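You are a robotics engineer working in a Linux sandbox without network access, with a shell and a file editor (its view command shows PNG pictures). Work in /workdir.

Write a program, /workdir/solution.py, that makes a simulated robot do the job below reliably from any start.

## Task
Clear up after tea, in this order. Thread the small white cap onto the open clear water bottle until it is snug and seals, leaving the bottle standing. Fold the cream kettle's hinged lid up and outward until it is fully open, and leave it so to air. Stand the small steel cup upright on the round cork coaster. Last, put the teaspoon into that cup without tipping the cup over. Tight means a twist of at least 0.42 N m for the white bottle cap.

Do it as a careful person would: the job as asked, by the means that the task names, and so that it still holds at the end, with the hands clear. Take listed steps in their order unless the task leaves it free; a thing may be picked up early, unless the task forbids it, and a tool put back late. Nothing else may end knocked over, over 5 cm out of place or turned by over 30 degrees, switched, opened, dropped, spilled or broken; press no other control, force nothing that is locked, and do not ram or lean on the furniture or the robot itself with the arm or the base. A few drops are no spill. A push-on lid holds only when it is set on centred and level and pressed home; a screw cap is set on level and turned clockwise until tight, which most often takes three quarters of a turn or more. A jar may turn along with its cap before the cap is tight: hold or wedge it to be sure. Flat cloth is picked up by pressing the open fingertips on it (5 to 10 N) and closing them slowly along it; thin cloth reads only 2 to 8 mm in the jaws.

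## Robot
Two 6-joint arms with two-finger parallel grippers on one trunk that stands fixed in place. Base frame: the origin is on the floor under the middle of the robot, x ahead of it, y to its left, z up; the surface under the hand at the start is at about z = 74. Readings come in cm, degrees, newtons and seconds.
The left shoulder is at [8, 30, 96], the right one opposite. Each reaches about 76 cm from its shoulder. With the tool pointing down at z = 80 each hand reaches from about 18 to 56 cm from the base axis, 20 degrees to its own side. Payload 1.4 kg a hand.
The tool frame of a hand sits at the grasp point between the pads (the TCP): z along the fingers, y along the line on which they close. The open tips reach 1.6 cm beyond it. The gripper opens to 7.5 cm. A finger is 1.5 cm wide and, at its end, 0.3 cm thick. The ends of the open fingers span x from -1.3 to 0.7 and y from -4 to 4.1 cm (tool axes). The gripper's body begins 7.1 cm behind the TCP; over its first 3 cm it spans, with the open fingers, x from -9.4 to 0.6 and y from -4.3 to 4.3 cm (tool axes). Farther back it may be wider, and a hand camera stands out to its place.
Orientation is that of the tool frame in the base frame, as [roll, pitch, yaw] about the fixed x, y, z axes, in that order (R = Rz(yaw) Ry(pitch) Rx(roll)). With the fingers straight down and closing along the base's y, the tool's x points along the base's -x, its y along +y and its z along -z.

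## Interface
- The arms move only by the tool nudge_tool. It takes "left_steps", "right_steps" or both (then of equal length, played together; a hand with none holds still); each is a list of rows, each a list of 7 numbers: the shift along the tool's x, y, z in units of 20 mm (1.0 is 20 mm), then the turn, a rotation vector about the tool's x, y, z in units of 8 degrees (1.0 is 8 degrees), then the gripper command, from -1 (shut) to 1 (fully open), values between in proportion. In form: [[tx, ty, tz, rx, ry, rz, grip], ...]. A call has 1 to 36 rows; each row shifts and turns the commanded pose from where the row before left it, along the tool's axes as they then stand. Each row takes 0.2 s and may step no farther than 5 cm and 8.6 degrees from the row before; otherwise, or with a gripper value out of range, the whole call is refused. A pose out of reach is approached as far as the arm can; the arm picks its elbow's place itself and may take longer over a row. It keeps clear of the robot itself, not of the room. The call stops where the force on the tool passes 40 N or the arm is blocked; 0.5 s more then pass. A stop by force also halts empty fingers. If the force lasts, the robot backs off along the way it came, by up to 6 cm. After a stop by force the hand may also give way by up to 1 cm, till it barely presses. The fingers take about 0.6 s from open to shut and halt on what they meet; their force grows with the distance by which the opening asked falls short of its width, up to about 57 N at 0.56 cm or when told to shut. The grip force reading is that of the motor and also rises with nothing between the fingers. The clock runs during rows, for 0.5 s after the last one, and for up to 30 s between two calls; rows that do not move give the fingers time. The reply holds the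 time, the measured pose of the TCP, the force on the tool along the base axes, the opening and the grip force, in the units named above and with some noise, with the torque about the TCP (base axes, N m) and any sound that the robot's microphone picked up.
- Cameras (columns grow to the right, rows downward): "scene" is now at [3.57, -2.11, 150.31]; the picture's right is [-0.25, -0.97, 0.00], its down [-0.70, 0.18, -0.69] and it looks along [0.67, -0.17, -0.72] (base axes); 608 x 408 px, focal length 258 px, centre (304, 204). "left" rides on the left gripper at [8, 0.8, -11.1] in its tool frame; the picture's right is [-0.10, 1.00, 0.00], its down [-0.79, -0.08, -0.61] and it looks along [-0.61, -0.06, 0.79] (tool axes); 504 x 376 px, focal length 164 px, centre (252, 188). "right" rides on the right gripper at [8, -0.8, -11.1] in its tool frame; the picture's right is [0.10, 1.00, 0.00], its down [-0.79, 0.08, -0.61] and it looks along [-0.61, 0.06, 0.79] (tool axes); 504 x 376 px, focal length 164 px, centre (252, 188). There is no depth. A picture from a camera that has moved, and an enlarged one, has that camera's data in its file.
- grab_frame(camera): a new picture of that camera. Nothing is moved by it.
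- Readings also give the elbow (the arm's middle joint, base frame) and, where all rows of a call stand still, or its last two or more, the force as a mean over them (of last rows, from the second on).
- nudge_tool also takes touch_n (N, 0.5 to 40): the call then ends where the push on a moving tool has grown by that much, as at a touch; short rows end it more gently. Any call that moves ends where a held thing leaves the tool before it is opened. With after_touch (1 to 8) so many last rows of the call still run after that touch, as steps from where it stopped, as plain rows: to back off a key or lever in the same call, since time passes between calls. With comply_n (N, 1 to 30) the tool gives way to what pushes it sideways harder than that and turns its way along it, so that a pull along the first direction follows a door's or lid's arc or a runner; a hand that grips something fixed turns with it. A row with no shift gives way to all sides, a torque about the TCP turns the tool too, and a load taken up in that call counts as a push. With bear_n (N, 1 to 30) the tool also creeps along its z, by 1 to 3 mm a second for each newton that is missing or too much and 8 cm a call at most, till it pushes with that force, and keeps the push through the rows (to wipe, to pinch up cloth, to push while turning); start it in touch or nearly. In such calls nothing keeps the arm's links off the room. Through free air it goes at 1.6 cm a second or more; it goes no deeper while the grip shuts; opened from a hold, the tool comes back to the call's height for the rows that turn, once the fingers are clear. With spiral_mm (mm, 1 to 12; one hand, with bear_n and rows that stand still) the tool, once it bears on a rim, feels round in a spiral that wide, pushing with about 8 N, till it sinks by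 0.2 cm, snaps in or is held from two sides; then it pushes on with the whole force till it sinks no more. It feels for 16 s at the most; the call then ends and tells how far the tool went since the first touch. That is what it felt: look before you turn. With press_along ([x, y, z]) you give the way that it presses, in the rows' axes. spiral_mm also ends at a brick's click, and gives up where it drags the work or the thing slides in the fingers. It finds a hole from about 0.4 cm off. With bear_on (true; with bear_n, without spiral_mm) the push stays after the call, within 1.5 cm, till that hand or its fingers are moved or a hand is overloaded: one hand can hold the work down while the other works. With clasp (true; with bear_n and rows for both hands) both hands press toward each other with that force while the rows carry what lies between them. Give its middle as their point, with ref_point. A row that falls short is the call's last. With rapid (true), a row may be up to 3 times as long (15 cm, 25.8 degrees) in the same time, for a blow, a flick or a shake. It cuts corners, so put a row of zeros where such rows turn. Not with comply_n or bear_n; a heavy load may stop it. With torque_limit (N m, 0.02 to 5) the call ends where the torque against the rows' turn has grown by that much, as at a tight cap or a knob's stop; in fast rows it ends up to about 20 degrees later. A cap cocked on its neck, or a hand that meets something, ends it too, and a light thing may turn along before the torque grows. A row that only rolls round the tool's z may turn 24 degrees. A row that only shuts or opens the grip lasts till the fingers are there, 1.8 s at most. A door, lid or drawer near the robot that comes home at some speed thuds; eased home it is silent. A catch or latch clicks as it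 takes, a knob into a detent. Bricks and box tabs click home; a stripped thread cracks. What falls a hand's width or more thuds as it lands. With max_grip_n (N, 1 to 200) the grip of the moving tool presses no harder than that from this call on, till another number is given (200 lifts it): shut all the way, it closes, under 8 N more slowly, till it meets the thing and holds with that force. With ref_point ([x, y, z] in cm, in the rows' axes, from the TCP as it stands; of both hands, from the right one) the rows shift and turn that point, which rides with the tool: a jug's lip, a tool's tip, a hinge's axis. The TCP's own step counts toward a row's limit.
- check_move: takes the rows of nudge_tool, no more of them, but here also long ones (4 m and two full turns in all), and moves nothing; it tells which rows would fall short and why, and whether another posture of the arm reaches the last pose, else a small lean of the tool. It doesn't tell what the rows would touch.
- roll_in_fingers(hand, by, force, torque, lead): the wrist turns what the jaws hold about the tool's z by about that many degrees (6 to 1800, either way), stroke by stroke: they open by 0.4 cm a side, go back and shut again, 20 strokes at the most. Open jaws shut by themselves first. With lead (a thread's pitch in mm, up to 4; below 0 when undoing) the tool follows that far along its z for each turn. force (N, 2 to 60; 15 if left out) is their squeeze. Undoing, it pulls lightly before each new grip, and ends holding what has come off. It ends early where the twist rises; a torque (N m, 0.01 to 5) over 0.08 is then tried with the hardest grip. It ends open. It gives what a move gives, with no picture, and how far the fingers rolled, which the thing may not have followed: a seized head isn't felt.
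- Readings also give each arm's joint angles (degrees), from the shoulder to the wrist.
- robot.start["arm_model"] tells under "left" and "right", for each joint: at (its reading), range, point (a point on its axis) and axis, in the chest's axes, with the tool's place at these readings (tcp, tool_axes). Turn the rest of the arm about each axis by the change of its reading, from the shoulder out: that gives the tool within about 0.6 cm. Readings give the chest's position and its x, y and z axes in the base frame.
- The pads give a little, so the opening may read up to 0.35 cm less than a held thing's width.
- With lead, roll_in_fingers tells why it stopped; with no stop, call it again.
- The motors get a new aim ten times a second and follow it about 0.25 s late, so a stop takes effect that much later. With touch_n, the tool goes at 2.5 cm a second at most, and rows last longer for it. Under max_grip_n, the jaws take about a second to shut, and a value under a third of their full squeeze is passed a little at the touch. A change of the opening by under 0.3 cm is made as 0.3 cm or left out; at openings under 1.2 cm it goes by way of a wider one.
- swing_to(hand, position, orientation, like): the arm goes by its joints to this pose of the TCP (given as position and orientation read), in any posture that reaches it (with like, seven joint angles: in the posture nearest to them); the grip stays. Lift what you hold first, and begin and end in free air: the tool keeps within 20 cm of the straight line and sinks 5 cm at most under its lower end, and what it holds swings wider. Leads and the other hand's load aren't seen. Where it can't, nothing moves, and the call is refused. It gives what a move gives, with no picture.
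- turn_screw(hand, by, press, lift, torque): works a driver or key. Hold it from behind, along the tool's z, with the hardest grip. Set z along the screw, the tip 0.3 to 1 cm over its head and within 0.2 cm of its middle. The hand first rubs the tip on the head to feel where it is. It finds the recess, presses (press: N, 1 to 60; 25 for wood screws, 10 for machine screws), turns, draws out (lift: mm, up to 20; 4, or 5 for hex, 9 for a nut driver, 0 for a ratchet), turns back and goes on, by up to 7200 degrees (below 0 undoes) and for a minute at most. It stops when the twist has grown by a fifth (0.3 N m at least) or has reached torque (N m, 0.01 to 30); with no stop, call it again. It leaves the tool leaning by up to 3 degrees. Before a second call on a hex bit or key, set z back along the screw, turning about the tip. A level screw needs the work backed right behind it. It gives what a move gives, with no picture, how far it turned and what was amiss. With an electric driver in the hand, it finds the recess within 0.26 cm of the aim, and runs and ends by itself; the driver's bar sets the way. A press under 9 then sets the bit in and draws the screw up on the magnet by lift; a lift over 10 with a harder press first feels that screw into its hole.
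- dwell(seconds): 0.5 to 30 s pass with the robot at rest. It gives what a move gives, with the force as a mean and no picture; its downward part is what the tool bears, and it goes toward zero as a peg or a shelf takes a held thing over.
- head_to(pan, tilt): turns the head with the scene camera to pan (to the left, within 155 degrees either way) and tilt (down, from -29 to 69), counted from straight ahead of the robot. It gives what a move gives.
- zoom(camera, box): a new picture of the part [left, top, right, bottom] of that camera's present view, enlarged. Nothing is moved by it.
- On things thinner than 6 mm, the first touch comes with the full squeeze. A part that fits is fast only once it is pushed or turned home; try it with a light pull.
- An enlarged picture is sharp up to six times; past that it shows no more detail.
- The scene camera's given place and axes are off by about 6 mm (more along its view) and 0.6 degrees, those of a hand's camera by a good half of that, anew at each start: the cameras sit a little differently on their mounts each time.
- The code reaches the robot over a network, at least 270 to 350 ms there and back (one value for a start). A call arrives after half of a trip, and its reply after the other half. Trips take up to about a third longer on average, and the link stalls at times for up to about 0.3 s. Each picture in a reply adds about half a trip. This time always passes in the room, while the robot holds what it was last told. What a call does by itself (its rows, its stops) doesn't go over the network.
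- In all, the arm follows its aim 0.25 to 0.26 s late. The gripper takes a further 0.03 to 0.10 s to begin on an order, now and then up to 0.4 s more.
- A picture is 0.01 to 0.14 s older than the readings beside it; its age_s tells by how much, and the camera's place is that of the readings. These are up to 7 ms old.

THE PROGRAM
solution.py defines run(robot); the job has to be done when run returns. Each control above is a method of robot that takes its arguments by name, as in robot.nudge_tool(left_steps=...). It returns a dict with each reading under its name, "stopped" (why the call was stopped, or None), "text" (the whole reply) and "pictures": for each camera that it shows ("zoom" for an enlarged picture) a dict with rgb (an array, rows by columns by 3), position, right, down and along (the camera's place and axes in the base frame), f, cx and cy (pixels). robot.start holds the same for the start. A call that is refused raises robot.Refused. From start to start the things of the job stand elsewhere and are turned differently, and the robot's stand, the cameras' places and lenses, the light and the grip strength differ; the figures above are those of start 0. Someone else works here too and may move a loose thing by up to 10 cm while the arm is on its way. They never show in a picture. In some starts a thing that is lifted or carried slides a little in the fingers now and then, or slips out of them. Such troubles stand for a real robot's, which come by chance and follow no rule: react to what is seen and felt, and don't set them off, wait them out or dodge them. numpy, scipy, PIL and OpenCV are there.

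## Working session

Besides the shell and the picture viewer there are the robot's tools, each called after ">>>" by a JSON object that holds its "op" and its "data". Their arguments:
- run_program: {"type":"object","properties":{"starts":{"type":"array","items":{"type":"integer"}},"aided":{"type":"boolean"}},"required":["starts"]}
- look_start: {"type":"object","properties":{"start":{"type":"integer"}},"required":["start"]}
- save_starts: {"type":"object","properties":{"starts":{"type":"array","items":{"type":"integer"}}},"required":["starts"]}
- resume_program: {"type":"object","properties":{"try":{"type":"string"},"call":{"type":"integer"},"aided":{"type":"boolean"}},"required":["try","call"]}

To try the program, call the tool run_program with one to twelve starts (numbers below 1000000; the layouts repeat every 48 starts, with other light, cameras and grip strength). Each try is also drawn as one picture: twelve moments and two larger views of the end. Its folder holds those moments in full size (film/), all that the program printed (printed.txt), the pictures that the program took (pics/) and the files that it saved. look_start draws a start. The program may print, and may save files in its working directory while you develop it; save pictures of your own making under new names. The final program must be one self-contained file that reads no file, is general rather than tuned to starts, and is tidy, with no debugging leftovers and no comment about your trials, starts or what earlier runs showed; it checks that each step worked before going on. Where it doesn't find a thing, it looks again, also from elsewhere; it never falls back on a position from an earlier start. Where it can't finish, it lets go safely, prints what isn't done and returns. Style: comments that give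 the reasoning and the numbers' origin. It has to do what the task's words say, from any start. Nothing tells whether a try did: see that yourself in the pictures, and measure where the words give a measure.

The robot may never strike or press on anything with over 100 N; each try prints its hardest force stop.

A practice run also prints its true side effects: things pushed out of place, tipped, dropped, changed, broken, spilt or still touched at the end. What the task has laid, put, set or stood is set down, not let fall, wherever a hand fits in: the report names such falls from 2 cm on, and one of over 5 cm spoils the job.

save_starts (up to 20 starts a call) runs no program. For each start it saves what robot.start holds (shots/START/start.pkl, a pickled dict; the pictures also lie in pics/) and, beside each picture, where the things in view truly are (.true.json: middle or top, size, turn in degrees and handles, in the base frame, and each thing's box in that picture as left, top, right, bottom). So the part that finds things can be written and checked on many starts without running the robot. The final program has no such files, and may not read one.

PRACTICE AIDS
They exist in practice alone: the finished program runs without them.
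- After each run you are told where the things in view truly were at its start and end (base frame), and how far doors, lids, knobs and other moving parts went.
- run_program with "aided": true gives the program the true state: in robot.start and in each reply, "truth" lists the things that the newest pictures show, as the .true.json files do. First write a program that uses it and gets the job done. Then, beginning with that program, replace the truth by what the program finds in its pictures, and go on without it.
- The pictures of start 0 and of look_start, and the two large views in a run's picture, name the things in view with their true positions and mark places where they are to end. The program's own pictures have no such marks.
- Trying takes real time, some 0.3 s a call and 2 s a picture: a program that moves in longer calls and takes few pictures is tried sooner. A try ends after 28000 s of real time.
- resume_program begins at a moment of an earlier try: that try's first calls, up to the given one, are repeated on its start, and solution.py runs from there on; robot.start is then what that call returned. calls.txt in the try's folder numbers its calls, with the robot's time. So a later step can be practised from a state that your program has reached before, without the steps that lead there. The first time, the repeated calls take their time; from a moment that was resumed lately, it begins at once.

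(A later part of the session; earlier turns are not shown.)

View /workdir/dev/v.png

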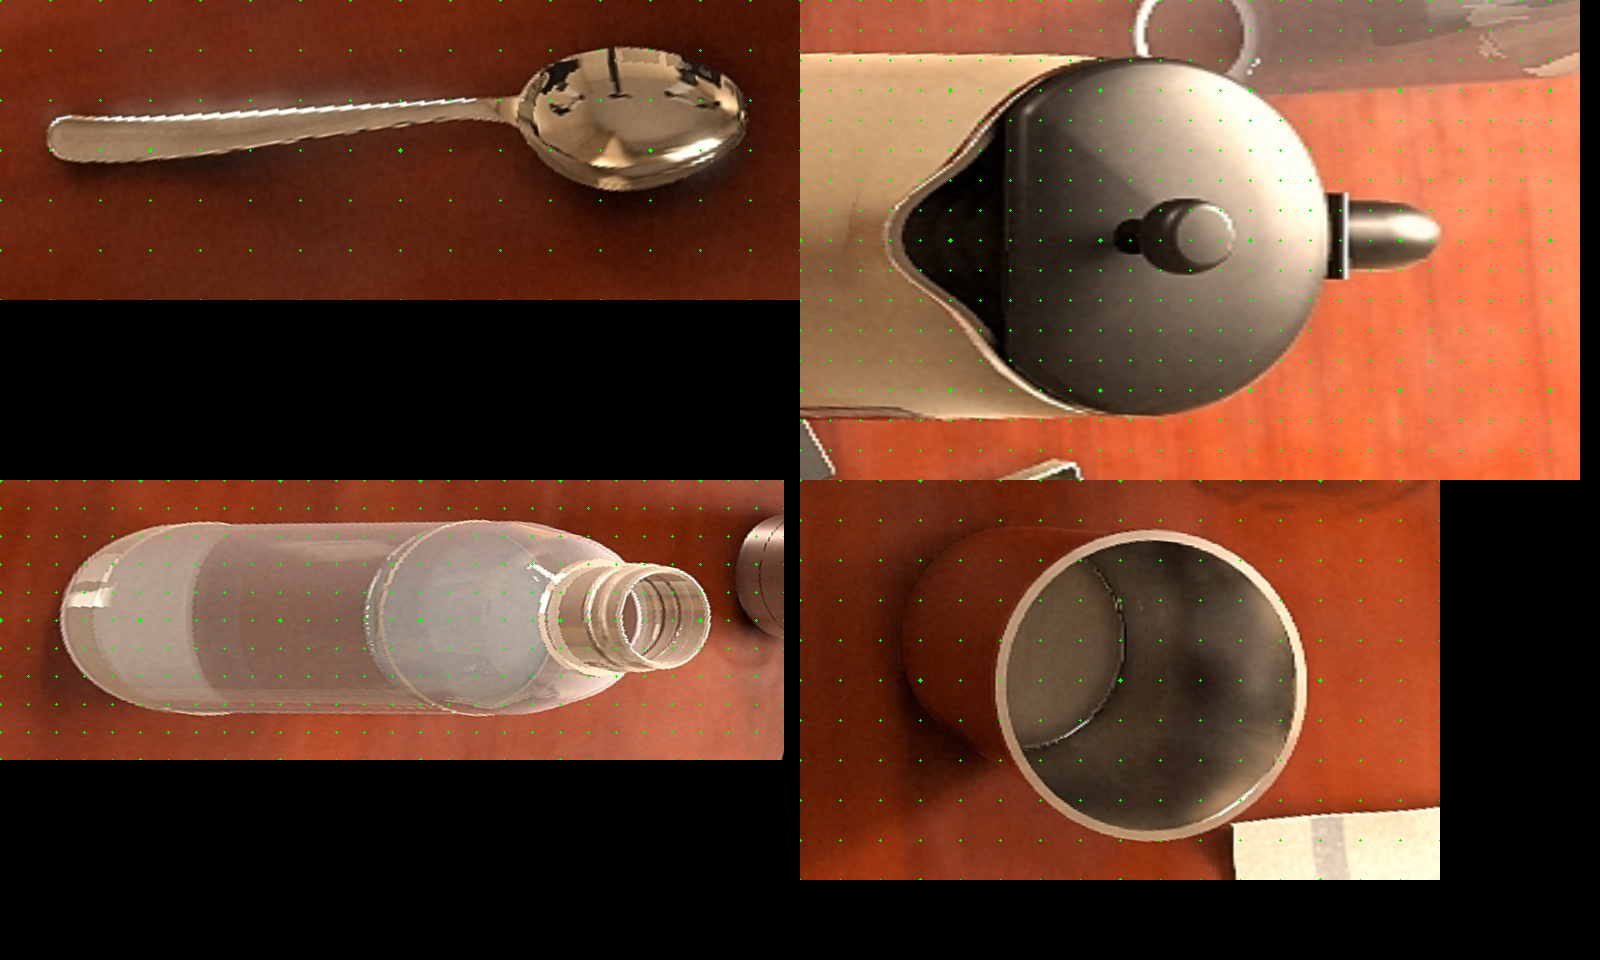

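```bash
cd /workdir && ls dev dev/src runs && cat dev/build.sh && cat dev/src/00_head.py dev/src/10_geometry.py dev/src/20_arm.py
```

```text
dev:
007_start0.pkl
007_start2.pkl
an1.py
an2.py
an3.py
ba.py
base.py
build.sh
col.py
e1.py
e2.py
e3.py
e4.py
lib.py
m0.png
m1.png
mont.py
reg.py
src
tab.py
v.png

dev/src:
00_head.py
10_geometry.py
20_arm.py
30_view.py
50_hand.py
60_rig.py
90_debug.py

runs:
002_start1
004_start1
005_start1
006_start0
007_start0
007_start2
008_start5
009_start3
010_start49
010_start55
010_start58
010_start60
010_start63
010_start69
010_start76
010_start83
#!/bin/bash
# build.sh final | build.sh extra.py...
cd /workdir
if [ "$1" = final ]; then cat dev/src/[0-8]*.py > solution.py; else cat dev/src/*.py "$@" > solution.py; fi
python3 -m py_compile solution.py && wc -l solution.py
"""Clear up after tea: cap the bottle, open the kettle, cup on coaster, spoon in cup.

Lengths are in cm in the base frame; angles are in degrees unless a line says otherwise.
"""
import cv2
import numpy as np
from scipy.optimize import least_squares
from scipy.sparse.csgraph import dijkstra
from scipy.spatial.transform import Rotation


# ---------------------------------------------------------------------------- geometry

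TABLE = 74.0
UP = np.array([0.0, 0.0, 1.0])
SIDE = {"left": 1.0, "right": -1.0}
OTHER = {"left": "right", "right": "left"}


def about(axis, angle):
    """Rotation matrices about coordinate axis 0, 1 or 2; angle may be an array."""
    angle = np.radians(angle)
    i, j = (axis + 1) % 3, (axis + 2) % 3
    R = np.zeros(np.shape(angle) + (3, 3))
    R[..., axis, axis] = 1
    R[..., i, i] = R[..., j, j] = np.cos(angle)
    R[..., j, i] = np.sin(angle)
    R[..., i, j] = -np.sin(angle)
    return R


def turned(vector):
    """Rotation matrix of a rotation vector."""
    return Rotation.from_rotvec(vector, degrees=True).as_matrix()


def turn_of(R):
    """Rotation vector of a rotation matrix."""
    return Rotation.from_matrix(R).as_rotvec(degrees=True)


def aim(heading, lean=0.0, bank=0.0):
    """Tool axes with the fingers down, tipped toward `heading` by `lean` and sideways by `bank`.

    Without bank the jaws close along a level line, across the heading.
    """
    return about(2, heading) @ about(0, bank) @ about(1, 180 - np.asarray(lean, float))


def level(heading):
    """Level unit vectors that point along the headings."""
    return about(2, heading)[..., 0]


def bearing(vector):
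    return np.degrees(np.arctan2(vector[..., 1], vector[..., 0]))


def wrap(angle):
    return (angle + 180) % 360 - 180


def ramp(value, zero, one):
    """0 at `zero`, 1 at `one`, straight in between."""
    return np.clip((value - zero) / (one - zero), 0, 1)


def grid(*values):
    """All combinations of the values, as one flat array for each."""
    return [v.ravel().astype(float) for v in np.meshgrid(*values, indexing="ij")]


class Pose:
    """A frame (or an array of frames): origin p and axes R."""

    def __init__(self, p, R):
        self.p, self.R = np.asarray(p, float), np.asarray(R, float)

    def __matmul__(self, other):
        return Pose(self.at(other.p), self.R @ other.R)

    def __getitem__(self, index):
        return Pose(np.broadcast_to(self.p, self.R.shape[:-1])[index], self.R[index])

    def at(self, local):
        """Where a point given in this frame lies."""
        return self.p + (self.R @ np.asarray(local, float)[..., None])[..., 0]

    def inverse(self):
        back = np.swapaxes(self.R, -1, -2)
        return Pose(-(back @ self.p[..., None])[..., 0], back)

    def shifted(self, by):
        return Pose(self.p + by, self.R)

    def corrected(self, error):
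        """Shifted by error[:3] and turned about its origin by the rotation vector error[3:]."""
        return Pose(self.p + error[:3], turned(error[3:]) @ self.R)

    def error_to(self, other):
        return np.r_[other.p - self.p, turn_of(other.R @ self.R.T)]

    def swung(self, pivot, R):
        """Turned by R about the point `pivot`."""
        return Pose(pivot + (R @ (self.p - pivot)[..., None])[..., 0], R @ self.R)


def placing(local, point, R):
    """The pose with axes R that puts its own point `local` on `point`."""
    return Pose(point - R @ np.asarray(local, float), R)


# ---------------------------------------------------------------------------- arm model

# Link lengths and joint ranges as in robot.start["arm_model"]. The joints used here are heading,
# shoulder, elbow, wrist pitch, wrist yaw (0 is straight) and roll.
ARM_BASE = {hand: np.array([6.0, 30.0 * side, 96.0]) for hand, side in SIDE.items()}
SHOULDER, UPPER_ARM, WRIST = 2.0, 26.4, 7.4
FOREARM = np.array([-6.0, 0.0, 24.5])
HAND = np.array([4.4, 0.0, 16.6])
ELBOW_STRAIGHT = np.degrees(np.arctan2(-FOREARM[0], FOREARM[2]))
JOINT_LOW = np.array([-140, -88, ELBOW_STRAIGHT, -88, -88, -118])
JOINT_HIGH = np.array([140, 118, 175, 88, 88, 118])
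OPEN = 7.5


def links(hand, q):
    """Shoulder, elbow, wrist pitch point, wrist yaw frame and tool frame at the joint angles q."""
    q = np.asarray(q, float)
    plane = about(2, q[..., 0])
    shoulder = ARM_BASE[hand] + SHOULDER * plane[..., 0]
    elbow = shoulder + UPPER_ARM * (plane @ about(1, q[..., 1]))[..., 2]
    wrist = elbow + plane @ about(1, q[..., 1] + q[..., 2]) @ FOREARM
    R = plane @ about(1, q[..., 1] + q[..., 2] + q[..., 3])
    yaw = Pose(wrist + WRIST * R[..., 2], R)
    R = R @ about(0, q[..., 4]) @ about(2, q[..., 5])
    return shoulder, elbow, wrist, yaw, Pose(yaw.p + R @ HAND, R)


def forward(hand, q):
    return links(hand, q)[-1]


def inverse(hand, tool):
    """Joint angles (elbow up) for tool poses. Out of reach, the elbow angle leaves its range."""
    centre = tool.p - tool.R @ HAND - ARM_BASE[hand]
    heading = bearing(centre)
    M = about(2, -heading) @ tool.R
    pitch = np.arctan2(M[..., 0, 2], M[..., 2, 2]) % (2 * np.pi)
    out = np.hypot(centre[..., 0], centre[..., 1]) - SHOULDER - WRIST * np.sin(pitch)
    up = centre[..., 2] - WRIST * np.cos(pitch)
    fore = np.linalg.norm(FOREARM)
    cosine = (out ** 2 + up ** 2 - UPPER_ARM ** 2 - fore ** 2) / (2 * UPPER_ARM * fore)
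    bend = np.sign(1 - cosine) * np.arccos(np.clip(1 - np.abs(1 - cosine), -1, 1))
    shoulder = np.degrees(np.arctan2(out, up) - np.arctan2(fore * np.sin(bend), UPPER_ARM + fore * np.cos(bend)))
    elbow = np.degrees(bend) + ELBOW_STRAIGHT
    return np.stack([heading, shoulder, elbow, np.degrees(pitch) - shoulder - elbow,
                     -np.degrees(np.arcsin(np.clip(M[..., 1, 2], -1, 1))),
                     np.degrees(np.arctan2(M[..., 1, 0], M[..., 1, 1]))], -1)


def slack(q):
    """Degrees left to the nearest end of a joint's range."""
    return np.minimum(q - JOINT_LOW, JOINT_HIGH - q).min(-1)


# The hand as balls (x, y, z, radius in tool axes), from the given outline and from side views.
# A finger's y counts outward from its pad.
FINGER_BALLS = np.array([[-0.3, 0.2, 0.9, 0.7], [-0.5, 0.5, -0.6, 1.0], [-1.2, 0.9, -2.4, 1.5],
                         [-2.3, 1.4, -4.8, 2.2], [-1.6, 1.6, -7.8, 2.2], [-6.4, 1.2, -8.4, 2.4]])
PALM_BALLS = np.array([[-2.2, 0, -9.0, 3.0], [-6.6, 0, -9.0, 3.0], [-4.4, 0, -12.5, 3.3], [-4.4, 0, -16.6, 3.5],
                       [1.0, 0, -12.5, 1.3], [3.5, 0, -12.3, 1.3], [6.0, 0, -12.1, 1.3], [8.6, 0, -11.9, 2.1]])


def arm_balls(hand, q, gap, load=None):
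    """Middles and radii of balls that cover an arm; `load` adds balls that ride with the tool."""
    shoulder, elbow, wrist, yaw, tool = links(hand, q)
    finger = FINGER_BALLS + [0, gap / 2, 0, 0]
    riding = np.vstack([finger, finger * [1, -1, 1, 1], PALM_BALLS] + ([] if load is None else [load]))
    along = [wrist + (elbow - wrist) * t for t in (0, 0.2, 0.4, 0.6, 0.8, 1)]
    along += [elbow + (shoulder - elbow) * t for t in (0.25, 0.5, 0.75, 1)]
    along += [yaw.at([-6.3, 0, 0]), yaw.at([-5.5, 0, -4.0])]  # the wrist yaw motor
    radii = [4.3, 4, 4, 4, 4.5, 5.5, 4.5, 4.5, 4.5, 5.5, 4.0, 3.5]
    middles = tool.p[..., None, :] + riding[:, :3] @ np.swapaxes(tool.R, -1, -2)
    return np.concatenate([middles, np.stack(along, -2)], -2), np.r_[riding[:, 3], radii]


def clearance(balls, posts, other_arm, table=True):
    """Least gap from the balls to upright cylinders (x, y, radius, top), the other arm and the table."""
    middles, radii = balls
    gaps = np.linalg.norm(middles[..., None, :] - other_arm[0], axis=-1) - other_arm[1]
    gap = gaps.min(-1) - 1.0  # the robot refuses to come very near itself
    for x, y, radius, top in posts:
        aside = np.hypot(middles[..., 0] - x, middles[..., 1] - y) - radius
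        above = middles[..., 2] - top
        outside = np.hypot(np.maximum(aside, 0), np.maximum(above, 0))
        gap = np.minimum(gap, outside + np.minimum(np.maximum(aside, above), 0))
    if table:
        gap = np.minimum(gap, middles[..., 2] - TABLE)
    return (gap - radii).min(-1)
```

```bash
cd /workdir && cat dev/src/30_view.py dev/src/50_hand.py
```

```text
# ---------------------------------------------------------------------------- pictures

# What a hand's camera sees of the hand itself (tool axes; a finger's y counts outward from its pad).
FINGER_OUTLINE = np.array([[0.5, -0.15, 1.9], [0.5, 0.55, 1.9], [-1.2, -0.15, 1.6], [-5.5, -0.15, -5.0],
                           [0.7, -0.15, -7.0], [0.7, 3.4, -6.5], [0.7, 3.4, -8.5]])
PALM_OUTLINE = np.array([[x, y, z] for x in (0.7, -9.4) for y in (-5.5, 5.5) for z in (-7.0, -14.0)])


class View:
    """A picture with its camera pose (axes: right, down, along)."""

    def __init__(self, picture):
        self.rgb = np.asarray(picture["rgb"])
        self.f = picture["f"]
        self.centre = np.array([picture["cx"], picture["cy"]])
        axes = np.column_stack([picture["right"], picture["down"], picture["along"]])
        self.given = self.pose = Pose(picture["position"], Rotation.from_matrix(axes).as_matrix())
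        self.size = np.array(self.rgb.shape[1::-1])
        self.seen = np.ones(self.rgb.shape[:2], np.float32)  # 0 where the robot is in the way
        # Ratios of the colours don't change in shadow; the 6 tames the grain in dark places.
        log = np.log(cv2.GaussianBlur(self.rgb.astype(np.float32), (0, 0), 0.7) + 6)
        self.tint = np.dstack([log[..., 0] - log[..., 1], log[..., 1] - log[..., 2], log[..., 1]])
        reddish = self.tint[(self.tint[..., 0] > 0.6) & (self.tint[..., 2] > 2.8)]
        self.wood_seen = len(reddish) > 5000
        self.wood_tint = np.median(reddish, 0) if self.wood_seen else np.array([0.85, 0.6, 3.7], np.float32)

    def project(self, points, pose=None):
        pose = pose or self.pose
        local = (np.asarray(points) - pose.p) @ pose.R
        pixels = self.centre + self.f * local[..., :2] / np.maximum(local[..., 2:], 0.5)
        return np.where(local[..., 2:] > 0.5, pixels, -1e4)

    def hit(self, pixels, height, pose=None):
        """Where the rays through the pixels meet a level plane."""
        pose = pose or self.pose
        flat = (np.asarray(pixels, float) - self.centre) / self.f
        rays = np.concatenate([flat, np.ones_like(flat[..., :1])], -1) @ pose.R.T
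        return pose.p + rays * (height - pose.p[2]) / np.minimum(rays[..., 2:], -1e-3)

    def hide_balls(self, middles, radii):
        depth = (middles - self.pose.p) @ self.pose.R[:, 2]
        for pixel, radius, away in zip(self.project(middles), radii, depth):
            if away > 2 * radius and np.abs(pixel).max() < 5000:
                cv2.circle(self.seen, tuple(int(v) for v in pixel), int(1.15 * self.f * radius / away), 0, -1)

    def hide_own_hand(self, tool, gap):
        finger = FINGER_OUTLINE + [0, gap / 2, 0]
        for corners in (finger, finger * [1, -1, 1], PALM_OUTLINE):
            pixels = np.clip(self.project(tool.at(corners)), -5000, 5000)
            cv2.fillConvexPoly(self.seen, cv2.convexHull(pixels.astype(np.int32)), 0)

    def colours(self):
        """How well each pixel fits each material, 0 to 1.

        Red, yellow and light are counted from the table's own colour, which takes out the camera's
        cast. Typical values: cork -0.5, -0.1, 0.8; cream -0.6, -0.3, 0.9; steel -0.7, -0.45, 0.1;
        lid -0.8, -0.5, 0.4; bottle -0.8, -0.55, 1.1; cap -0.8, -0.55, 1.7.
        """
        red, yellow, light = np.moveaxis(self.tint - self.wood_tint, -1, 0)
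        wood = ramp(red, -0.45, -0.22)
        grey = ramp(red, -0.4, -0.6) * ramp(yellow, -0.22, -0.38)
        return {"wood": wood, "other": 1 - wood, "grey": grey,
                "cork": ramp(red, -0.22, -0.36) * ramp(red, -0.75, -0.62) * ramp(yellow, -0.38, -0.24),
                "cream": ramp(red, -0.35, -0.5) * ramp(yellow, -0.52, -0.43) * ramp(light, 0.0, 0.4),
                "dark": grey * ramp(light, 1.3, 0.8),
                "clear": grey * ramp(yellow, -0.35, -0.47) * ramp(light, 0.2, 0.6),
                "white": grey * ramp(light, 0.9, 1.4)}


def sample(image, pixels):
    """The image's values at the pixels (any shape of array), 0 outside it."""
    flat = np.asarray(pixels, np.float32).reshape(-1, 2) - 0.5
    rows = np.pad(flat, ((0, -len(flat) % 512), (0, 0))).reshape(-1, 512, 2)
    values = cv2.remap(np.asarray(image, np.float32), rows, None, cv2.INTER_LINEAR)
    return values.ravel()[:len(flat)].reshape(np.shape(pixels)[:-1])


def blur(image, sigma):
    return cv2.GaussianBlur(image, (0, 0), sigma)


# The table top as a chart of 2.5 mm cells.
CELL = 0.25
CHART = np.stack(np.meshgrid(np.arange(12, 92, CELL), np.arange(-60, 60, CELL), [TABLE], indexing="ij"), -1)[:, :, 0]


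def grain(view, pose=None):
    """The wood grain that a view shows, laid on the chart, and the cells where it shows it."""
    pixels = view.project(CHART, pose)
    bare = cv2.erode((view.colours()["wood"] * view.seen > 0.5).astype(np.uint8), np.ones((3, 3), np.uint8))
    shown = (sample(bare, pixels) > 0.99).astype(np.float32)
    light = sample(np.log(view.rgb[..., :2].sum(-1, dtype=np.float32) + 10), pixels)

    def mean(values, sigma):
        return blur(values * shown, sigma) / (blur(shown, sigma) + 1e-4)

    streaks = (mean(light, 0.8) - mean(light, 3.5)) * shown
    return np.clip(streaks / (np.sqrt(mean(streaks ** 2, 6)) + 2e-3), -2.5, 2.5), shown


def match_grain(chart, view, pose, half, reach):
    """Pixels of a view and the table points that they show, found by correlating patches of grain."""
    known, known_shown = chart
    streaks, shown = grain(view, pose)
    box = (2 * half + 1,) * 2
    usable = (cv2.blur(shown, box) > 0.8) & (cv2.blur(known_shown, box) > 0.6)
    edge = half + reach
    pixels, points = [], []
    for i, j in np.argwhere(usable[edge:-edge:10, edge:-edge:10]) * 10 + edge:
        fit = cv2.matchTemplate(known[i - edge:i + edge + 1, j - edge:j + edge + 1],
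                                streaks[i - half:i + half + 1, j - half:j + half + 1], cv2.TM_CCORR_NORMED)
        a, b = np.unravel_index(fit.argmax(), fit.shape)
        if min(a, b) > 0 and max(a, b) < 2 * reach and fit[a, b] > 0.4:
            tops = [0.5 * (v[0] - v[2]) / min(v[0] - 2 * v[1] + v[2], -1e-6)
                    for v in (fit[a - 1:a + 2, b], fit[a, b - 1:b + 2])]
            pixels.append(view.project(CHART[i, j], pose))
            points.append(CHART[i, j] + CELL * np.array([a - reach + tops[0], b - reach + tops[1], 0]))
    return np.reshape(pixels, (-1, 2)), np.reshape(points, (-1, 3))


def register(chart, view, rough):
    """A camera's true pose from the grain, with the matches that agree; None if too few do.

    `rough` is for a pose that may be off by several degrees, which is up to 6 cm on the table.
    """
    rounds = [(14, 26, (2.0, 1.0, 0.5))] * rough + [(14, 8, (0.5, 0.2)), (12, 3, (0.1,))]
    spread = np.array([2, 2, 2, 6, 6, 6]) * (1.0 if rough else 0.25)
    error = np.zeros(6)
    for half, reach, scales in rounds:
        pixels, points = match_grain(chart, view, view.pose.corrected(error), half, reach)
        if len(pixels) < 25:
            return None

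        def misses(e):
            return (view.hit(pixels, TABLE, view.pose.corrected(e)) - points)[:, :2]

        for scale in scales:
            error = least_squares(lambda e: np.r_[misses(e).ravel(), scale * e / spread], error,
                                  loss="cauchy", f_scale=scale).x
    good = np.linalg.norm(misses(error), axis=1) < 0.15
    if good.sum() < 25 or good.mean() < 0.5:
        return None
    return view.pose.corrected(error), pixels[good], points[good]


# ---------------------------------------------------------------------------- one arm

class Setback(Exception):
    """An attempt didn't work; the step looks again and starts over."""


# What parts an arm from its readings: six joint offsets, the shift and tilt of its base, the wrist's
# sag at a level hand, and the shift and turn of its camera. The spreads follow the robot's data.
ERROR_USUAL = np.r_[np.zeros(11), 0.5, np.zeros(6)]
ERROR_SPREAD = np.array([1, 1, 1, 3, 3, 3, 0.8, 0.8, 0.2, 0.8, 0.8, 0.15, 0.3, 0.3, 0.3, 0.35, 0.35, 0.35])


class Arm:
    """Moves one arm in true coordinates, that is, with its calibrated errors taken out."""

    def __init__(self, rig, hand):
        self.rig, self.hand = rig, hand
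        self.errors = ERROR_USUAL.copy()
        self.mount = self.read.inverse() @ View(rig.readings["pictures"][hand]).given
        self.sightings = []  # joint angles, view, pixels and table points of each registered picture
        self.grip = 1.0
        self.load = None  # balls (tool axes) of what the hand carries

    @property
    def read(self):
        angles = self.rig.readings[self.hand + "_orientation"]
        return Pose(self.rig.readings[self.hand + "_position"],
                    Rotation.from_euler("xyz", angles, degrees=True).as_matrix())

    @property
    def q(self):
        return inverse(self.hand, self.read)

    @property
    def pose(self):
        return self.true_pose(self.q)

    @property
    def gap(self):
        return self.rig.readings[self.hand + "_finger_gap"]

    @property
    def force(self):
        return np.array(self.rig.readings[self.hand + "_force"])

    def base(self, errors):
        R = turned([errors[9], errors[10], 0])
        return Pose(ARM_BASE[self.hand] + errors[6:9] - R @ ARM_BASE[self.hand], R)

    @staticmethod
    def offsets(q, errors):
        sag = errors[11] * np.sin(np.radians(q[..., 1:4].sum(-1, keepdims=True)))
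        return errors[:6] + sag * np.eye(6)[3]

    def true_pose(self, q, errors=None):
        errors = self.errors if errors is None else errors
        return self.base(errors) @ forward(self.hand, q + self.offsets(q, errors))

    def camera(self, q, errors=None):
        errors = self.errors if errors is None else errors
        return self.true_pose(q, errors) @ self.mount.corrected(errors[12:])

    def joints(self, pose):
        """The joint readings at which the tool truly has this pose."""
        q = inverse(self.hand, self.base(self.errors).inverse() @ pose)
        return q - self.offsets(q, self.errors)

    def slack(self, q):
        """Room to the ends of the joints' ranges, for the motors and for the links alike."""
        return np.minimum(slack(q), slack(q + self.offsets(q, self.errors)))

    def balls(self, q=None, gap=None, load=None):
        q = self.q if q is None else q
        middles, radii = arm_balls(self.hand, q + self.offsets(q, self.errors), self.gap if gap is None else gap,
                                   self.load if load is None else load)
        return self.base(self.errors).at(middles), radii

    def room(self, q, gap=None, load=None, but=(), at_work=False):
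        """Clearance of the arm at joint angles q from the known things, except those in `but`.

        At work the fingertips may come down to the table.
        """
        middles, radii = self.balls(q, gap, load)
        posts = [post for name, thing in self.rig.things.items() if name not in but for post in thing.posts()]
        room = clearance((middles, radii), posts, self.rig.arms[OTHER[self.hand]].balls(), table=False)
        above = middles[..., 2] - radii - TABLE
        if at_work:
            above = above + 3.0 * (np.linalg.norm(middles - self.true_pose(q).p[..., None, :], axis=-1) < 5.5)
        return np.minimum(room, above.min(-1))

    def rows(self, poses, step, turn):
        """Rows of nudge_tool that lead from the present reading through poses (as they'd be read)."""
        rows, here = [], self.read
        for there in poses:
            shift, spin = there.p - here.p, turn_of(here.R.T @ there.R)
            count = int(max(1, np.ceil(np.linalg.norm(shift) / step), np.ceil(np.linalg.norm(spin) / turn)))
            for k in range(count):
                axes = here.R @ turned(spin * k / count)
                rows.append([*(axes.T @ shift / count / 2), *(spin / count / 8), self.grip])
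            here = there
        return [[float(value) for value in row] for row in rows]

    def play(self, rows, **options):
        """Runs rows; returns why they were stopped, or None."""
        for first in range(0, len(rows), 36):
            reply = self.rig.call("nudge_tool", **{self.hand + "_steps": rows[first:first + 36]}, **options)
            if reply["stopped"]:
                return reply["stopped"]
        return None

    def slide(self, *poses, step=1.5, turn=5.0, **options):
        """Straight through true poses, by at most `step` cm and `turn` degrees in 0.2 s."""
        return self.play(self.rows([forward(self.hand, self.joints(pose)) for pose in poses], step, turn), **options)

    def settle(self, pose, within=0.08, tries=6):
        """Repeats the last bit of the way till the joints' friction is overcome."""
        for _ in range(tries):
            miss = self.pose.error_to(pose)
            if np.linalg.norm(miss[:3]) < within and np.linalg.norm(miss[3:]) < 1.0:
                break
            if self.slide(pose):
                raise Setback(f"the {self.hand} hand was stopped")

    def reach(self, pose, within=0.08, **pace):
        if self.slide(pose, **pace):
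            raise Setback(f"the {self.hand} hand was stopped")
        self.settle(pose, within)

    def jaws(self, gap, squeeze=None):
        """Sets the opening; with `squeeze` (N) the jaws shut and hold with that force."""
        self.grip = float(np.clip(2 * gap / OPEN - 1, -1, 1))
        options = {} if squeeze is None else {"max_grip_n": squeeze}
        self.play([[0.0] * 6 + [self.grip]], **options)

    def route(self, goal):
        """Joint angles along a clear way to the joint angles `goal`, or None.

        The way is the shortest through a cloud of random postures, whose links are checked only
        as they are needed. It keeps 2.5 cm clear, less near an end that has less.
        """
        ends = np.array([self.q, goal])
        end_room, end_points = self.room(ends), self.true_pose(ends).p

        def clear(q):
            away = np.linalg.norm(self.true_pose(q).p[:, None] - end_points, axis=-1)
            return self.room(q) >= np.minimum(2.5, (end_room - 0.25 + 0.15 * away).min(-1))

        def between(a, b):
            return np.linspace(a, b, int(np.abs(b - a).max() / 2.5) + 2)

        if clear(between(*ends)).all():
            return between(*ends)
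        rng = np.random.default_rng(0)
        for spread, count in ((1.0, 300), (2.0, 900)):
            share = np.clip(rng.uniform(-0.3, 1.3, (count, 1)), 0, 1)
            cloud = ends[0] + share * (ends[1] - ends[0])
            cloud += spread * rng.normal(size=(count, 6)) * rng.uniform(0.2, 1, (count, 1)) * [12, 16, 16, 16, 10, 15]
            tips = self.true_pose(cloud).p
            # Over the part of the table whose things are known, and not toward the robot's own trunk.
            fit = (self.slack(cloud) > 2) & (tips[:, 0] > 20) & (np.abs(tips[:, 1]) < 45) & clear(cloud)
            nodes = np.vstack([ends, cloud[fit]])
            cost = np.linalg.norm((nodes[:, None] - nodes) * [1, 1, 0.7, 0.5, 0.4, 0.25], axis=-1) ** 1.15
            checked = set()
            for _ in range(400):
                length, before = dijkstra(cost, indices=1, return_predecessors=True)
                if not np.isfinite(length[0]):
                    break
                way = [0]
                while way[-1] != 1:
                    way.append(before[way[-1]])
                legs = list(zip(way, way[1:]))
                blocked = [leg for leg in legs if leg not in checked and not clear(between(*nodes[list(leg)])).all()]
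                if not blocked:
                    return np.vstack([between(*nodes[list(leg)]) for leg in legs])
                checked.update(legs)
                for a, b in blocked:
                    cost[a, b] = cost[b, a] = 0
        return None

    def travel(self, pose, step=3.0):
        """Goes to a pose in free air, round whatever is in the way."""
        way = self.route(self.joints(pose))
        if way is None:
            raise Setback(f"no clear way for the {self.hand} hand")
        path, poses, last = forward(self.hand, way), [], self.read
        for k in range(len(way) - 1):
            ahead = last.error_to(path[k + 1])
            if np.linalg.norm(ahead[:3]) > step or np.linalg.norm(ahead[3:]) > 7:
                last = path[k]
                poses.append(last)
        if self.play(self.rows(poses + [path[-1]], step, 7.0)):
            raise Setback(f"the {self.hand} hand was stopped on its way")
        self.settle(pose, within=0.5, tries=2)

    def park(self):
        """Back and outward, where the arm hides nothing on the table from the head."""
        self.travel(Pose([27, 38 * SIDE[self.hand], 97], aim(15 * SIDE[self.hand])))

    def grain_misses(self, errors, ground=None):
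        """How far, under these errors, the registered pictures' grain lies from where it belongs."""
        cameras = self.camera(np.array([seen[0] for seen in self.sightings]), errors)
        misses = []
        for k, (_, view, pixels, points) in enumerate(self.sightings):
            points = points if ground is None else ground(points)
            # The angle is what is measured: 1 mm at 20 cm is about what the model leaves over.
            scale = 0.005 * np.linalg.norm(points - cameras.p[k], axis=1, keepdims=True) + 0.1
            misses.append(((view.hit(pixels, TABLE, cameras[k]) - points)[:, :2] / scale).ravel())
        return misses

    def refit(self):
        """Fits the errors to all registered pictures; the newest, nearest to the work, counts most."""
        def misses(errors):
            *older, newest = self.grain_misses(errors)
            return np.concatenate(older + [2.5 * newest, (errors - ERROR_USUAL) / ERROR_SPREAD])

        self.errors = least_squares(misses, self.errors, x_scale=ERROR_SPREAD, max_nfev=6).x
```

```bash
cd /workdir && cat dev/src/60_rig.py dev/src/90_debug.py dev/lib.py dev/e4.py dev/mont.py
```

```text
# ---------------------------------------------------------------------------- the whole robot

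class Rig:
    """The robot, its calibration and what it knows of the table."""

    def __init__(self, robot):
        self.robot, self.readings = robot, robot.start
        self.things = {}
        self.arms = {hand: Arm(self, hand) for hand in SIDE}
        self.head_error = np.zeros(6)
        self.whole = {}  # the newest whole picture of each camera
        self.chart = None

    def call(self, name, **arguments):
        reply = getattr(self.robot, name)(**arguments)
        if "left_position" in reply:
            self.readings = reply
        return reply

    def picture(self, camera, box=None):
        """A new view with its true pose, and with the arms masked."""
        if box is None:
            view = self.whole[camera] = View(self.call("grab_frame", camera=camera)["pictures"][camera])
        else:
            view = View(self.call("zoom", camera=camera, box=[float(edge) for edge in box])["pictures"]["zoom"])
            view.wood_tint = view.wood_tint if view.wood_seen else self.whole[camera].wood_tint
        if camera == "scene":
            view.pose = view.given.corrected(self.head_error)
        else:
            view.pose = self.arms[camera].camera(self.arms[camera].q)
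        for hand, arm in self.arms.items():
            if hand == camera:
                view.hide_own_hand(arm.pose, arm.gap)
            else:
                view.hide_balls(*arm.balls())
        return view

    def close_up(self, camera, points, margin=1.0):
        """A view enlarged so that it holds the points with `margin` cm to spare."""
        whole = self.whole[camera]
        pose = whole.pose if camera == "scene" else self.arms[camera].camera(self.arms[camera].q)
        points = np.reshape(points, (-1, 3))
        pixels = whole.project(points, pose)
        spare = margin * whole.f / max(((points - pose.p) @ pose.R[:, 2]).min(), 5)
        low, high = pixels.min(0) - spare, pixels.max(0) + spare
        size = whole.size * np.clip(((high - low) / whole.size).max(), 1 / 6, 1)
        corner = np.clip((low + high - size) / 2, 0, whole.size - size)
        return self.picture(camera, [*corner, *(corner + size)])

    def sight(self, arm, rough=False):
        """A whole picture from a free hand, whose grain also refines that arm's calibration."""
        view = self.picture(arm.hand)
        found = register(self.chart, view, rough)
        if found and (rough or np.linalg.norm(view.pose.error_to(found[0])[:3]) < 1.5):
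            some = np.linspace(0, len(found[1]) - 1, min(40, len(found[1]) // 2)).astype(int)
            arm.sightings.append((arm.q, view, found[1][some], found[2][some]))
            arm.refit()
            view.pose = arm.camera(arm.q)
        return view

    def draw_chart(self, views):
        """Merges the grain in the head's views; sharper views count more."""
        layers = [(*grain(view), view.f ** 2) for view in views]
        weight = sum(shown * sharp for _, shown, sharp in layers)
        merged = sum(streaks * shown * sharp for streaks, shown, sharp in layers) / (weight + 1)
        self.chart = merged.astype(np.float32), (weight > 0).astype(np.float32)

    def calibrate(self):
        """Finds the errors of both arms and of the head's camera.

        The table's grain is the target: the head charts it, and the hands look at it from postures
        that work all joints. These lie above the bottle's height and short of the kettle.
        """
        for arm in self.arms.values():
            arm.slide(arm.pose.shifted(9 * UP))
            arm.park()
        self.call("head_to", pan=0, tilt=55)
        self.picture("scene")
        views = [self.close_up("scene", [[18, y, TABLE], [18, y + 45, TABLE], [80, y + 22, TABLE]]) for y in (-45, 0)]
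        self.draw_chart(views)
        for hand, arm in self.arms.items():
            side = SIDE[hand]
            self.sight(arm, rough=True)
            for x, y, z, heading, lean, bank in ((36, 24, 98, 65, 0, 0), (45, 22, 101, -5, 42, 0),
                                                 (43, 2, 100, -35, 22, 0), (30, 4, 98, -60, 5, 20),
                                                 (34, 16, 98, -100, 0, 0), (26, 24, 98, -20, 5, -22)):
                arm.travel(Pose([x, y * side, z], aim(heading * side, lean, bank * side)))
                self.sight(arm, rough=True)
            arm.park()
            if len(arm.sightings) < 3:
                raise Setback(f"the {hand} hand's camera shows too little of the table")
        head, arms = views[0], list(self.arms.values())

        def ground(head_error):
            return lambda points: head.hit(head.project(points), TABLE, head.pose.corrected(head_error))

        def misses(x):
            parts = [x[:6] / 0.6]
            for arm, errors in zip(arms, x[6:].reshape(2, -1)):
                parts += arm.grain_misses(errors, ground(x[:6])) + [(errors - ERROR_USUAL) / ERROR_SPREAD]
            return np.concatenate(parts)

        x = least_squares(misses, np.concatenate([np.zeros(6)] + [arm.errors for arm in arms]), max_nfev=10).x
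        for arm, errors in zip(arms, x[6:].reshape(2, -1)):
            arm.errors = errors
            arm.sightings = [(*seen[:3], ground(x[:6])(seen[3])) for seen in arm.sightings]
        self.head_error = x[:6]
        for view in views + [self.whole["scene"]]:
            view.pose = view.given.corrected(self.head_error)
        self.draw_chart(views)


# ---- dev only
import pickle as _pk, time as _time
_LOG = open('log.txt', 'w'); _REC = []; _TRUTH = {}; _STATE = {'n': 0, 'rig': None}
np.set_printoptions(suppress=True, linewidth=170, precision=2)
def log(*a): print(*a, file=_LOG, flush=True)
_call, _picture, _init = Rig.call, Rig.picture, Rig.__init__
def _dinit(self, robot):
    _STATE['rig'] = self
    for t in robot.start.get('truth', []): _TRUTH[t['name']] = t
    _init(self, robot)
def _dcall(self, name, **k):
    r = _call(self, name, **k); _STATE['n'] += 1
    for t in r.get('truth', []): _TRUTH[t['name']] = t
    if 'left_position' in r:
        for h in ('left', 'right'):
            if h + '_steps' in k or k.get('hand') == h:
                extra = '|'.join(l for l in r['text'].split('\n') if not l.startswith(('left_', 'right_', 'chest', 'head', 'time', 'left joints', 'right joints')))
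                P = self.arms[h].pose
                log(f"  #{_STATE['n']} {r['time_s']} {h[0]} n={len(k.get(h + '_steps', []))}", P.p, 'F', r[h + '_force'], 'T', r[h + '_ft_torque'], 'g', r[h + '_finger_gap'], r[h + '_finger_force'], {a: b for a, b in k.items() if not a.endswith('_steps')} or '', extra[:330])
    return r
def _dpicture(self, camera, box=None):
    v = _picture(self, camera, box)
    import sys
    fr = sys._getframe(1); names = []
    while fr and len(names) < 4: names.append(fr.f_code.co_name); fr = fr.f_back
    _REC.append(dict(n=_STATE['n'], cam=camera, view=v, by=names, tag=_STATE.get('tag'), truth=dict(_TRUTH), zoom=box is not None,
                     arms={h: (a.pose.p, a.pose.R, a.gap, a.q) for h, a in self.arms.items()}))
    return v
Rig.call, Rig.picture, Rig.__init__ = _dcall, _dpicture, _dinit
def dump():
    out = []
    for d in _REC:
        d = dict(d); v = d.pop('view')
        d.update(f=v.f, centre=v.centre, pose=(v.pose.p, v.pose.R), given=(v.given.p, v.given.R), wood=v.wood_tint, seen=cv2.imencode('.png', np.uint8(v.seen))[1])
        out.append(d)
    rig = _STATE['rig']
    _pk.dump(dict(rec=out, errors={h: a.errors for h, a in rig.arms.items()}, head=rig.head_error, chart=rig.chart and [np.float16(c) for c in rig.chart]), open('rec.pkl', 'wb'))
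"""loads the source parts into one namespace for offline tests"""
import glob,pickle,sys,time,json
import numpy as np
np.set_printoptions(suppress=True,linewidth=170,precision=2)
for _f in sorted(glob.glob('/workdir/dev/src/[0-8]*.py')): exec(compile(open(_f).read(),_f,'exec'))
sys.path.insert(0,'/workdir/dev')
from mont import mont
def readpose(r,h): return Pose(r[h+'_position'],Rotation.from_euler('xyz',r[h+'_orientation'],degrees=True).as_matrix())
from PIL import Image
def load(run):
    d=glob.glob(f'/workdir/runs/{run}*')[0] if not run.startswith('/') else run
    A=pickle.load(open(d+'/rec.pkl','rb')); A['dir']=d
    fs=sorted((f for f in glob.glob(d+'/pics/*.png') if int(f.split('/')[-1].split('_')[0])>0),key=lambda f:int(f.split('/')[-1].split('_')[0]))[-len(A['rec']):]
    for r,f in zip(A['rec'],fs): r['dir']=d; r['file']=f
    return A
def viewof(r):
    f=r['file']; R=r['given'][1]
    v=View(dict(rgb=np.array(Image.open(f).convert('RGB')),f=r['f'],cx=r['centre'][0],cy=r['centre'][1],position=r['given'][0],right=R[:,0],down=R[:,1],along=R[:,2]))
    v.pose=Pose(*r['pose']); v.wood_tint=r['wood']; v.seen=cv2.imdecode(r['seen'],0).astype(np.float32); return v
def run(robot):
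    rig=Rig(robot); t=_time.time()
    rig.calibrate(); log('head',rig.head_error,_time.time()-t)
    for h,a in rig.arms.items(): log(h,len(a.sightings),a.errors,[round(float(m.std()),2) for m in a.grain_misses(a.errors)])
    _STATE['tag']='over'; rig.close_up('scene',[[18,-40,74],[18,40,74],[80,0,97],[60,-45,74],[60,40,74]])
    for n,r,hh in(('water bottle',4,18),('white bottle cap',3,2),('steel cup',4,5),('coaster',5,1),('teaspoon',7,1),('kettle',11,23)):
        c=_TRUTH[n]['centre']; _STATE['tag']=n
        rig.close_up('scene',[[c[0]+a*r,c[1]+b*r,74+z] for a,b in((1,0),(-1,0),(0,1),(0,-1)) for z in(0,hh)],2)
    for h,a in rig.arms.items():
        a.travel(Pose([27,22*SIDE[h],98],aim(-20*SIDE[h],5,-15*SIDE[h])))
        _STATE['tag']='tips'; rig.close_up(h,a.pose.at([[0,4,1.6],[0,-4,1.6]]),1)
    dump()
import sys
from PIL import Image, ImageDraw
def mont(files,out,cols=3,w=None,labels=True):
    ims=[Image.open(f).convert('RGB') if isinstance(f,str) else Image.fromarray(f) for f in files]
    W=w or max(i.width for i in ims)
    ims=[i.resize((W,int(i.height*W/i.width)),Image.LANCZOS) if w else i for i in ims]
    H=max(i.height for i in ims)
    M=Image.new('RGB',(W*min(cols,len(ims)),H*((len(ims)+cols-1)//cols)))
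    d=ImageDraw.Draw(M)
    for k,i in enumerate(ims):
        M.paste(i,(W*(k%cols),H*(k//cols)))
        if labels and isinstance(files[k],str): d.text((W*(k%cols)+3,H*(k//cols)+3),'/'.join(files[k].split('/')[-3::2]),fill=(255,255,0))
    M.save(out)
if __name__=='__main__':
    mont(sys.argv[4:],sys.argv[1],int(sys.argv[2]),int(sys.argv[3]) or None)
```

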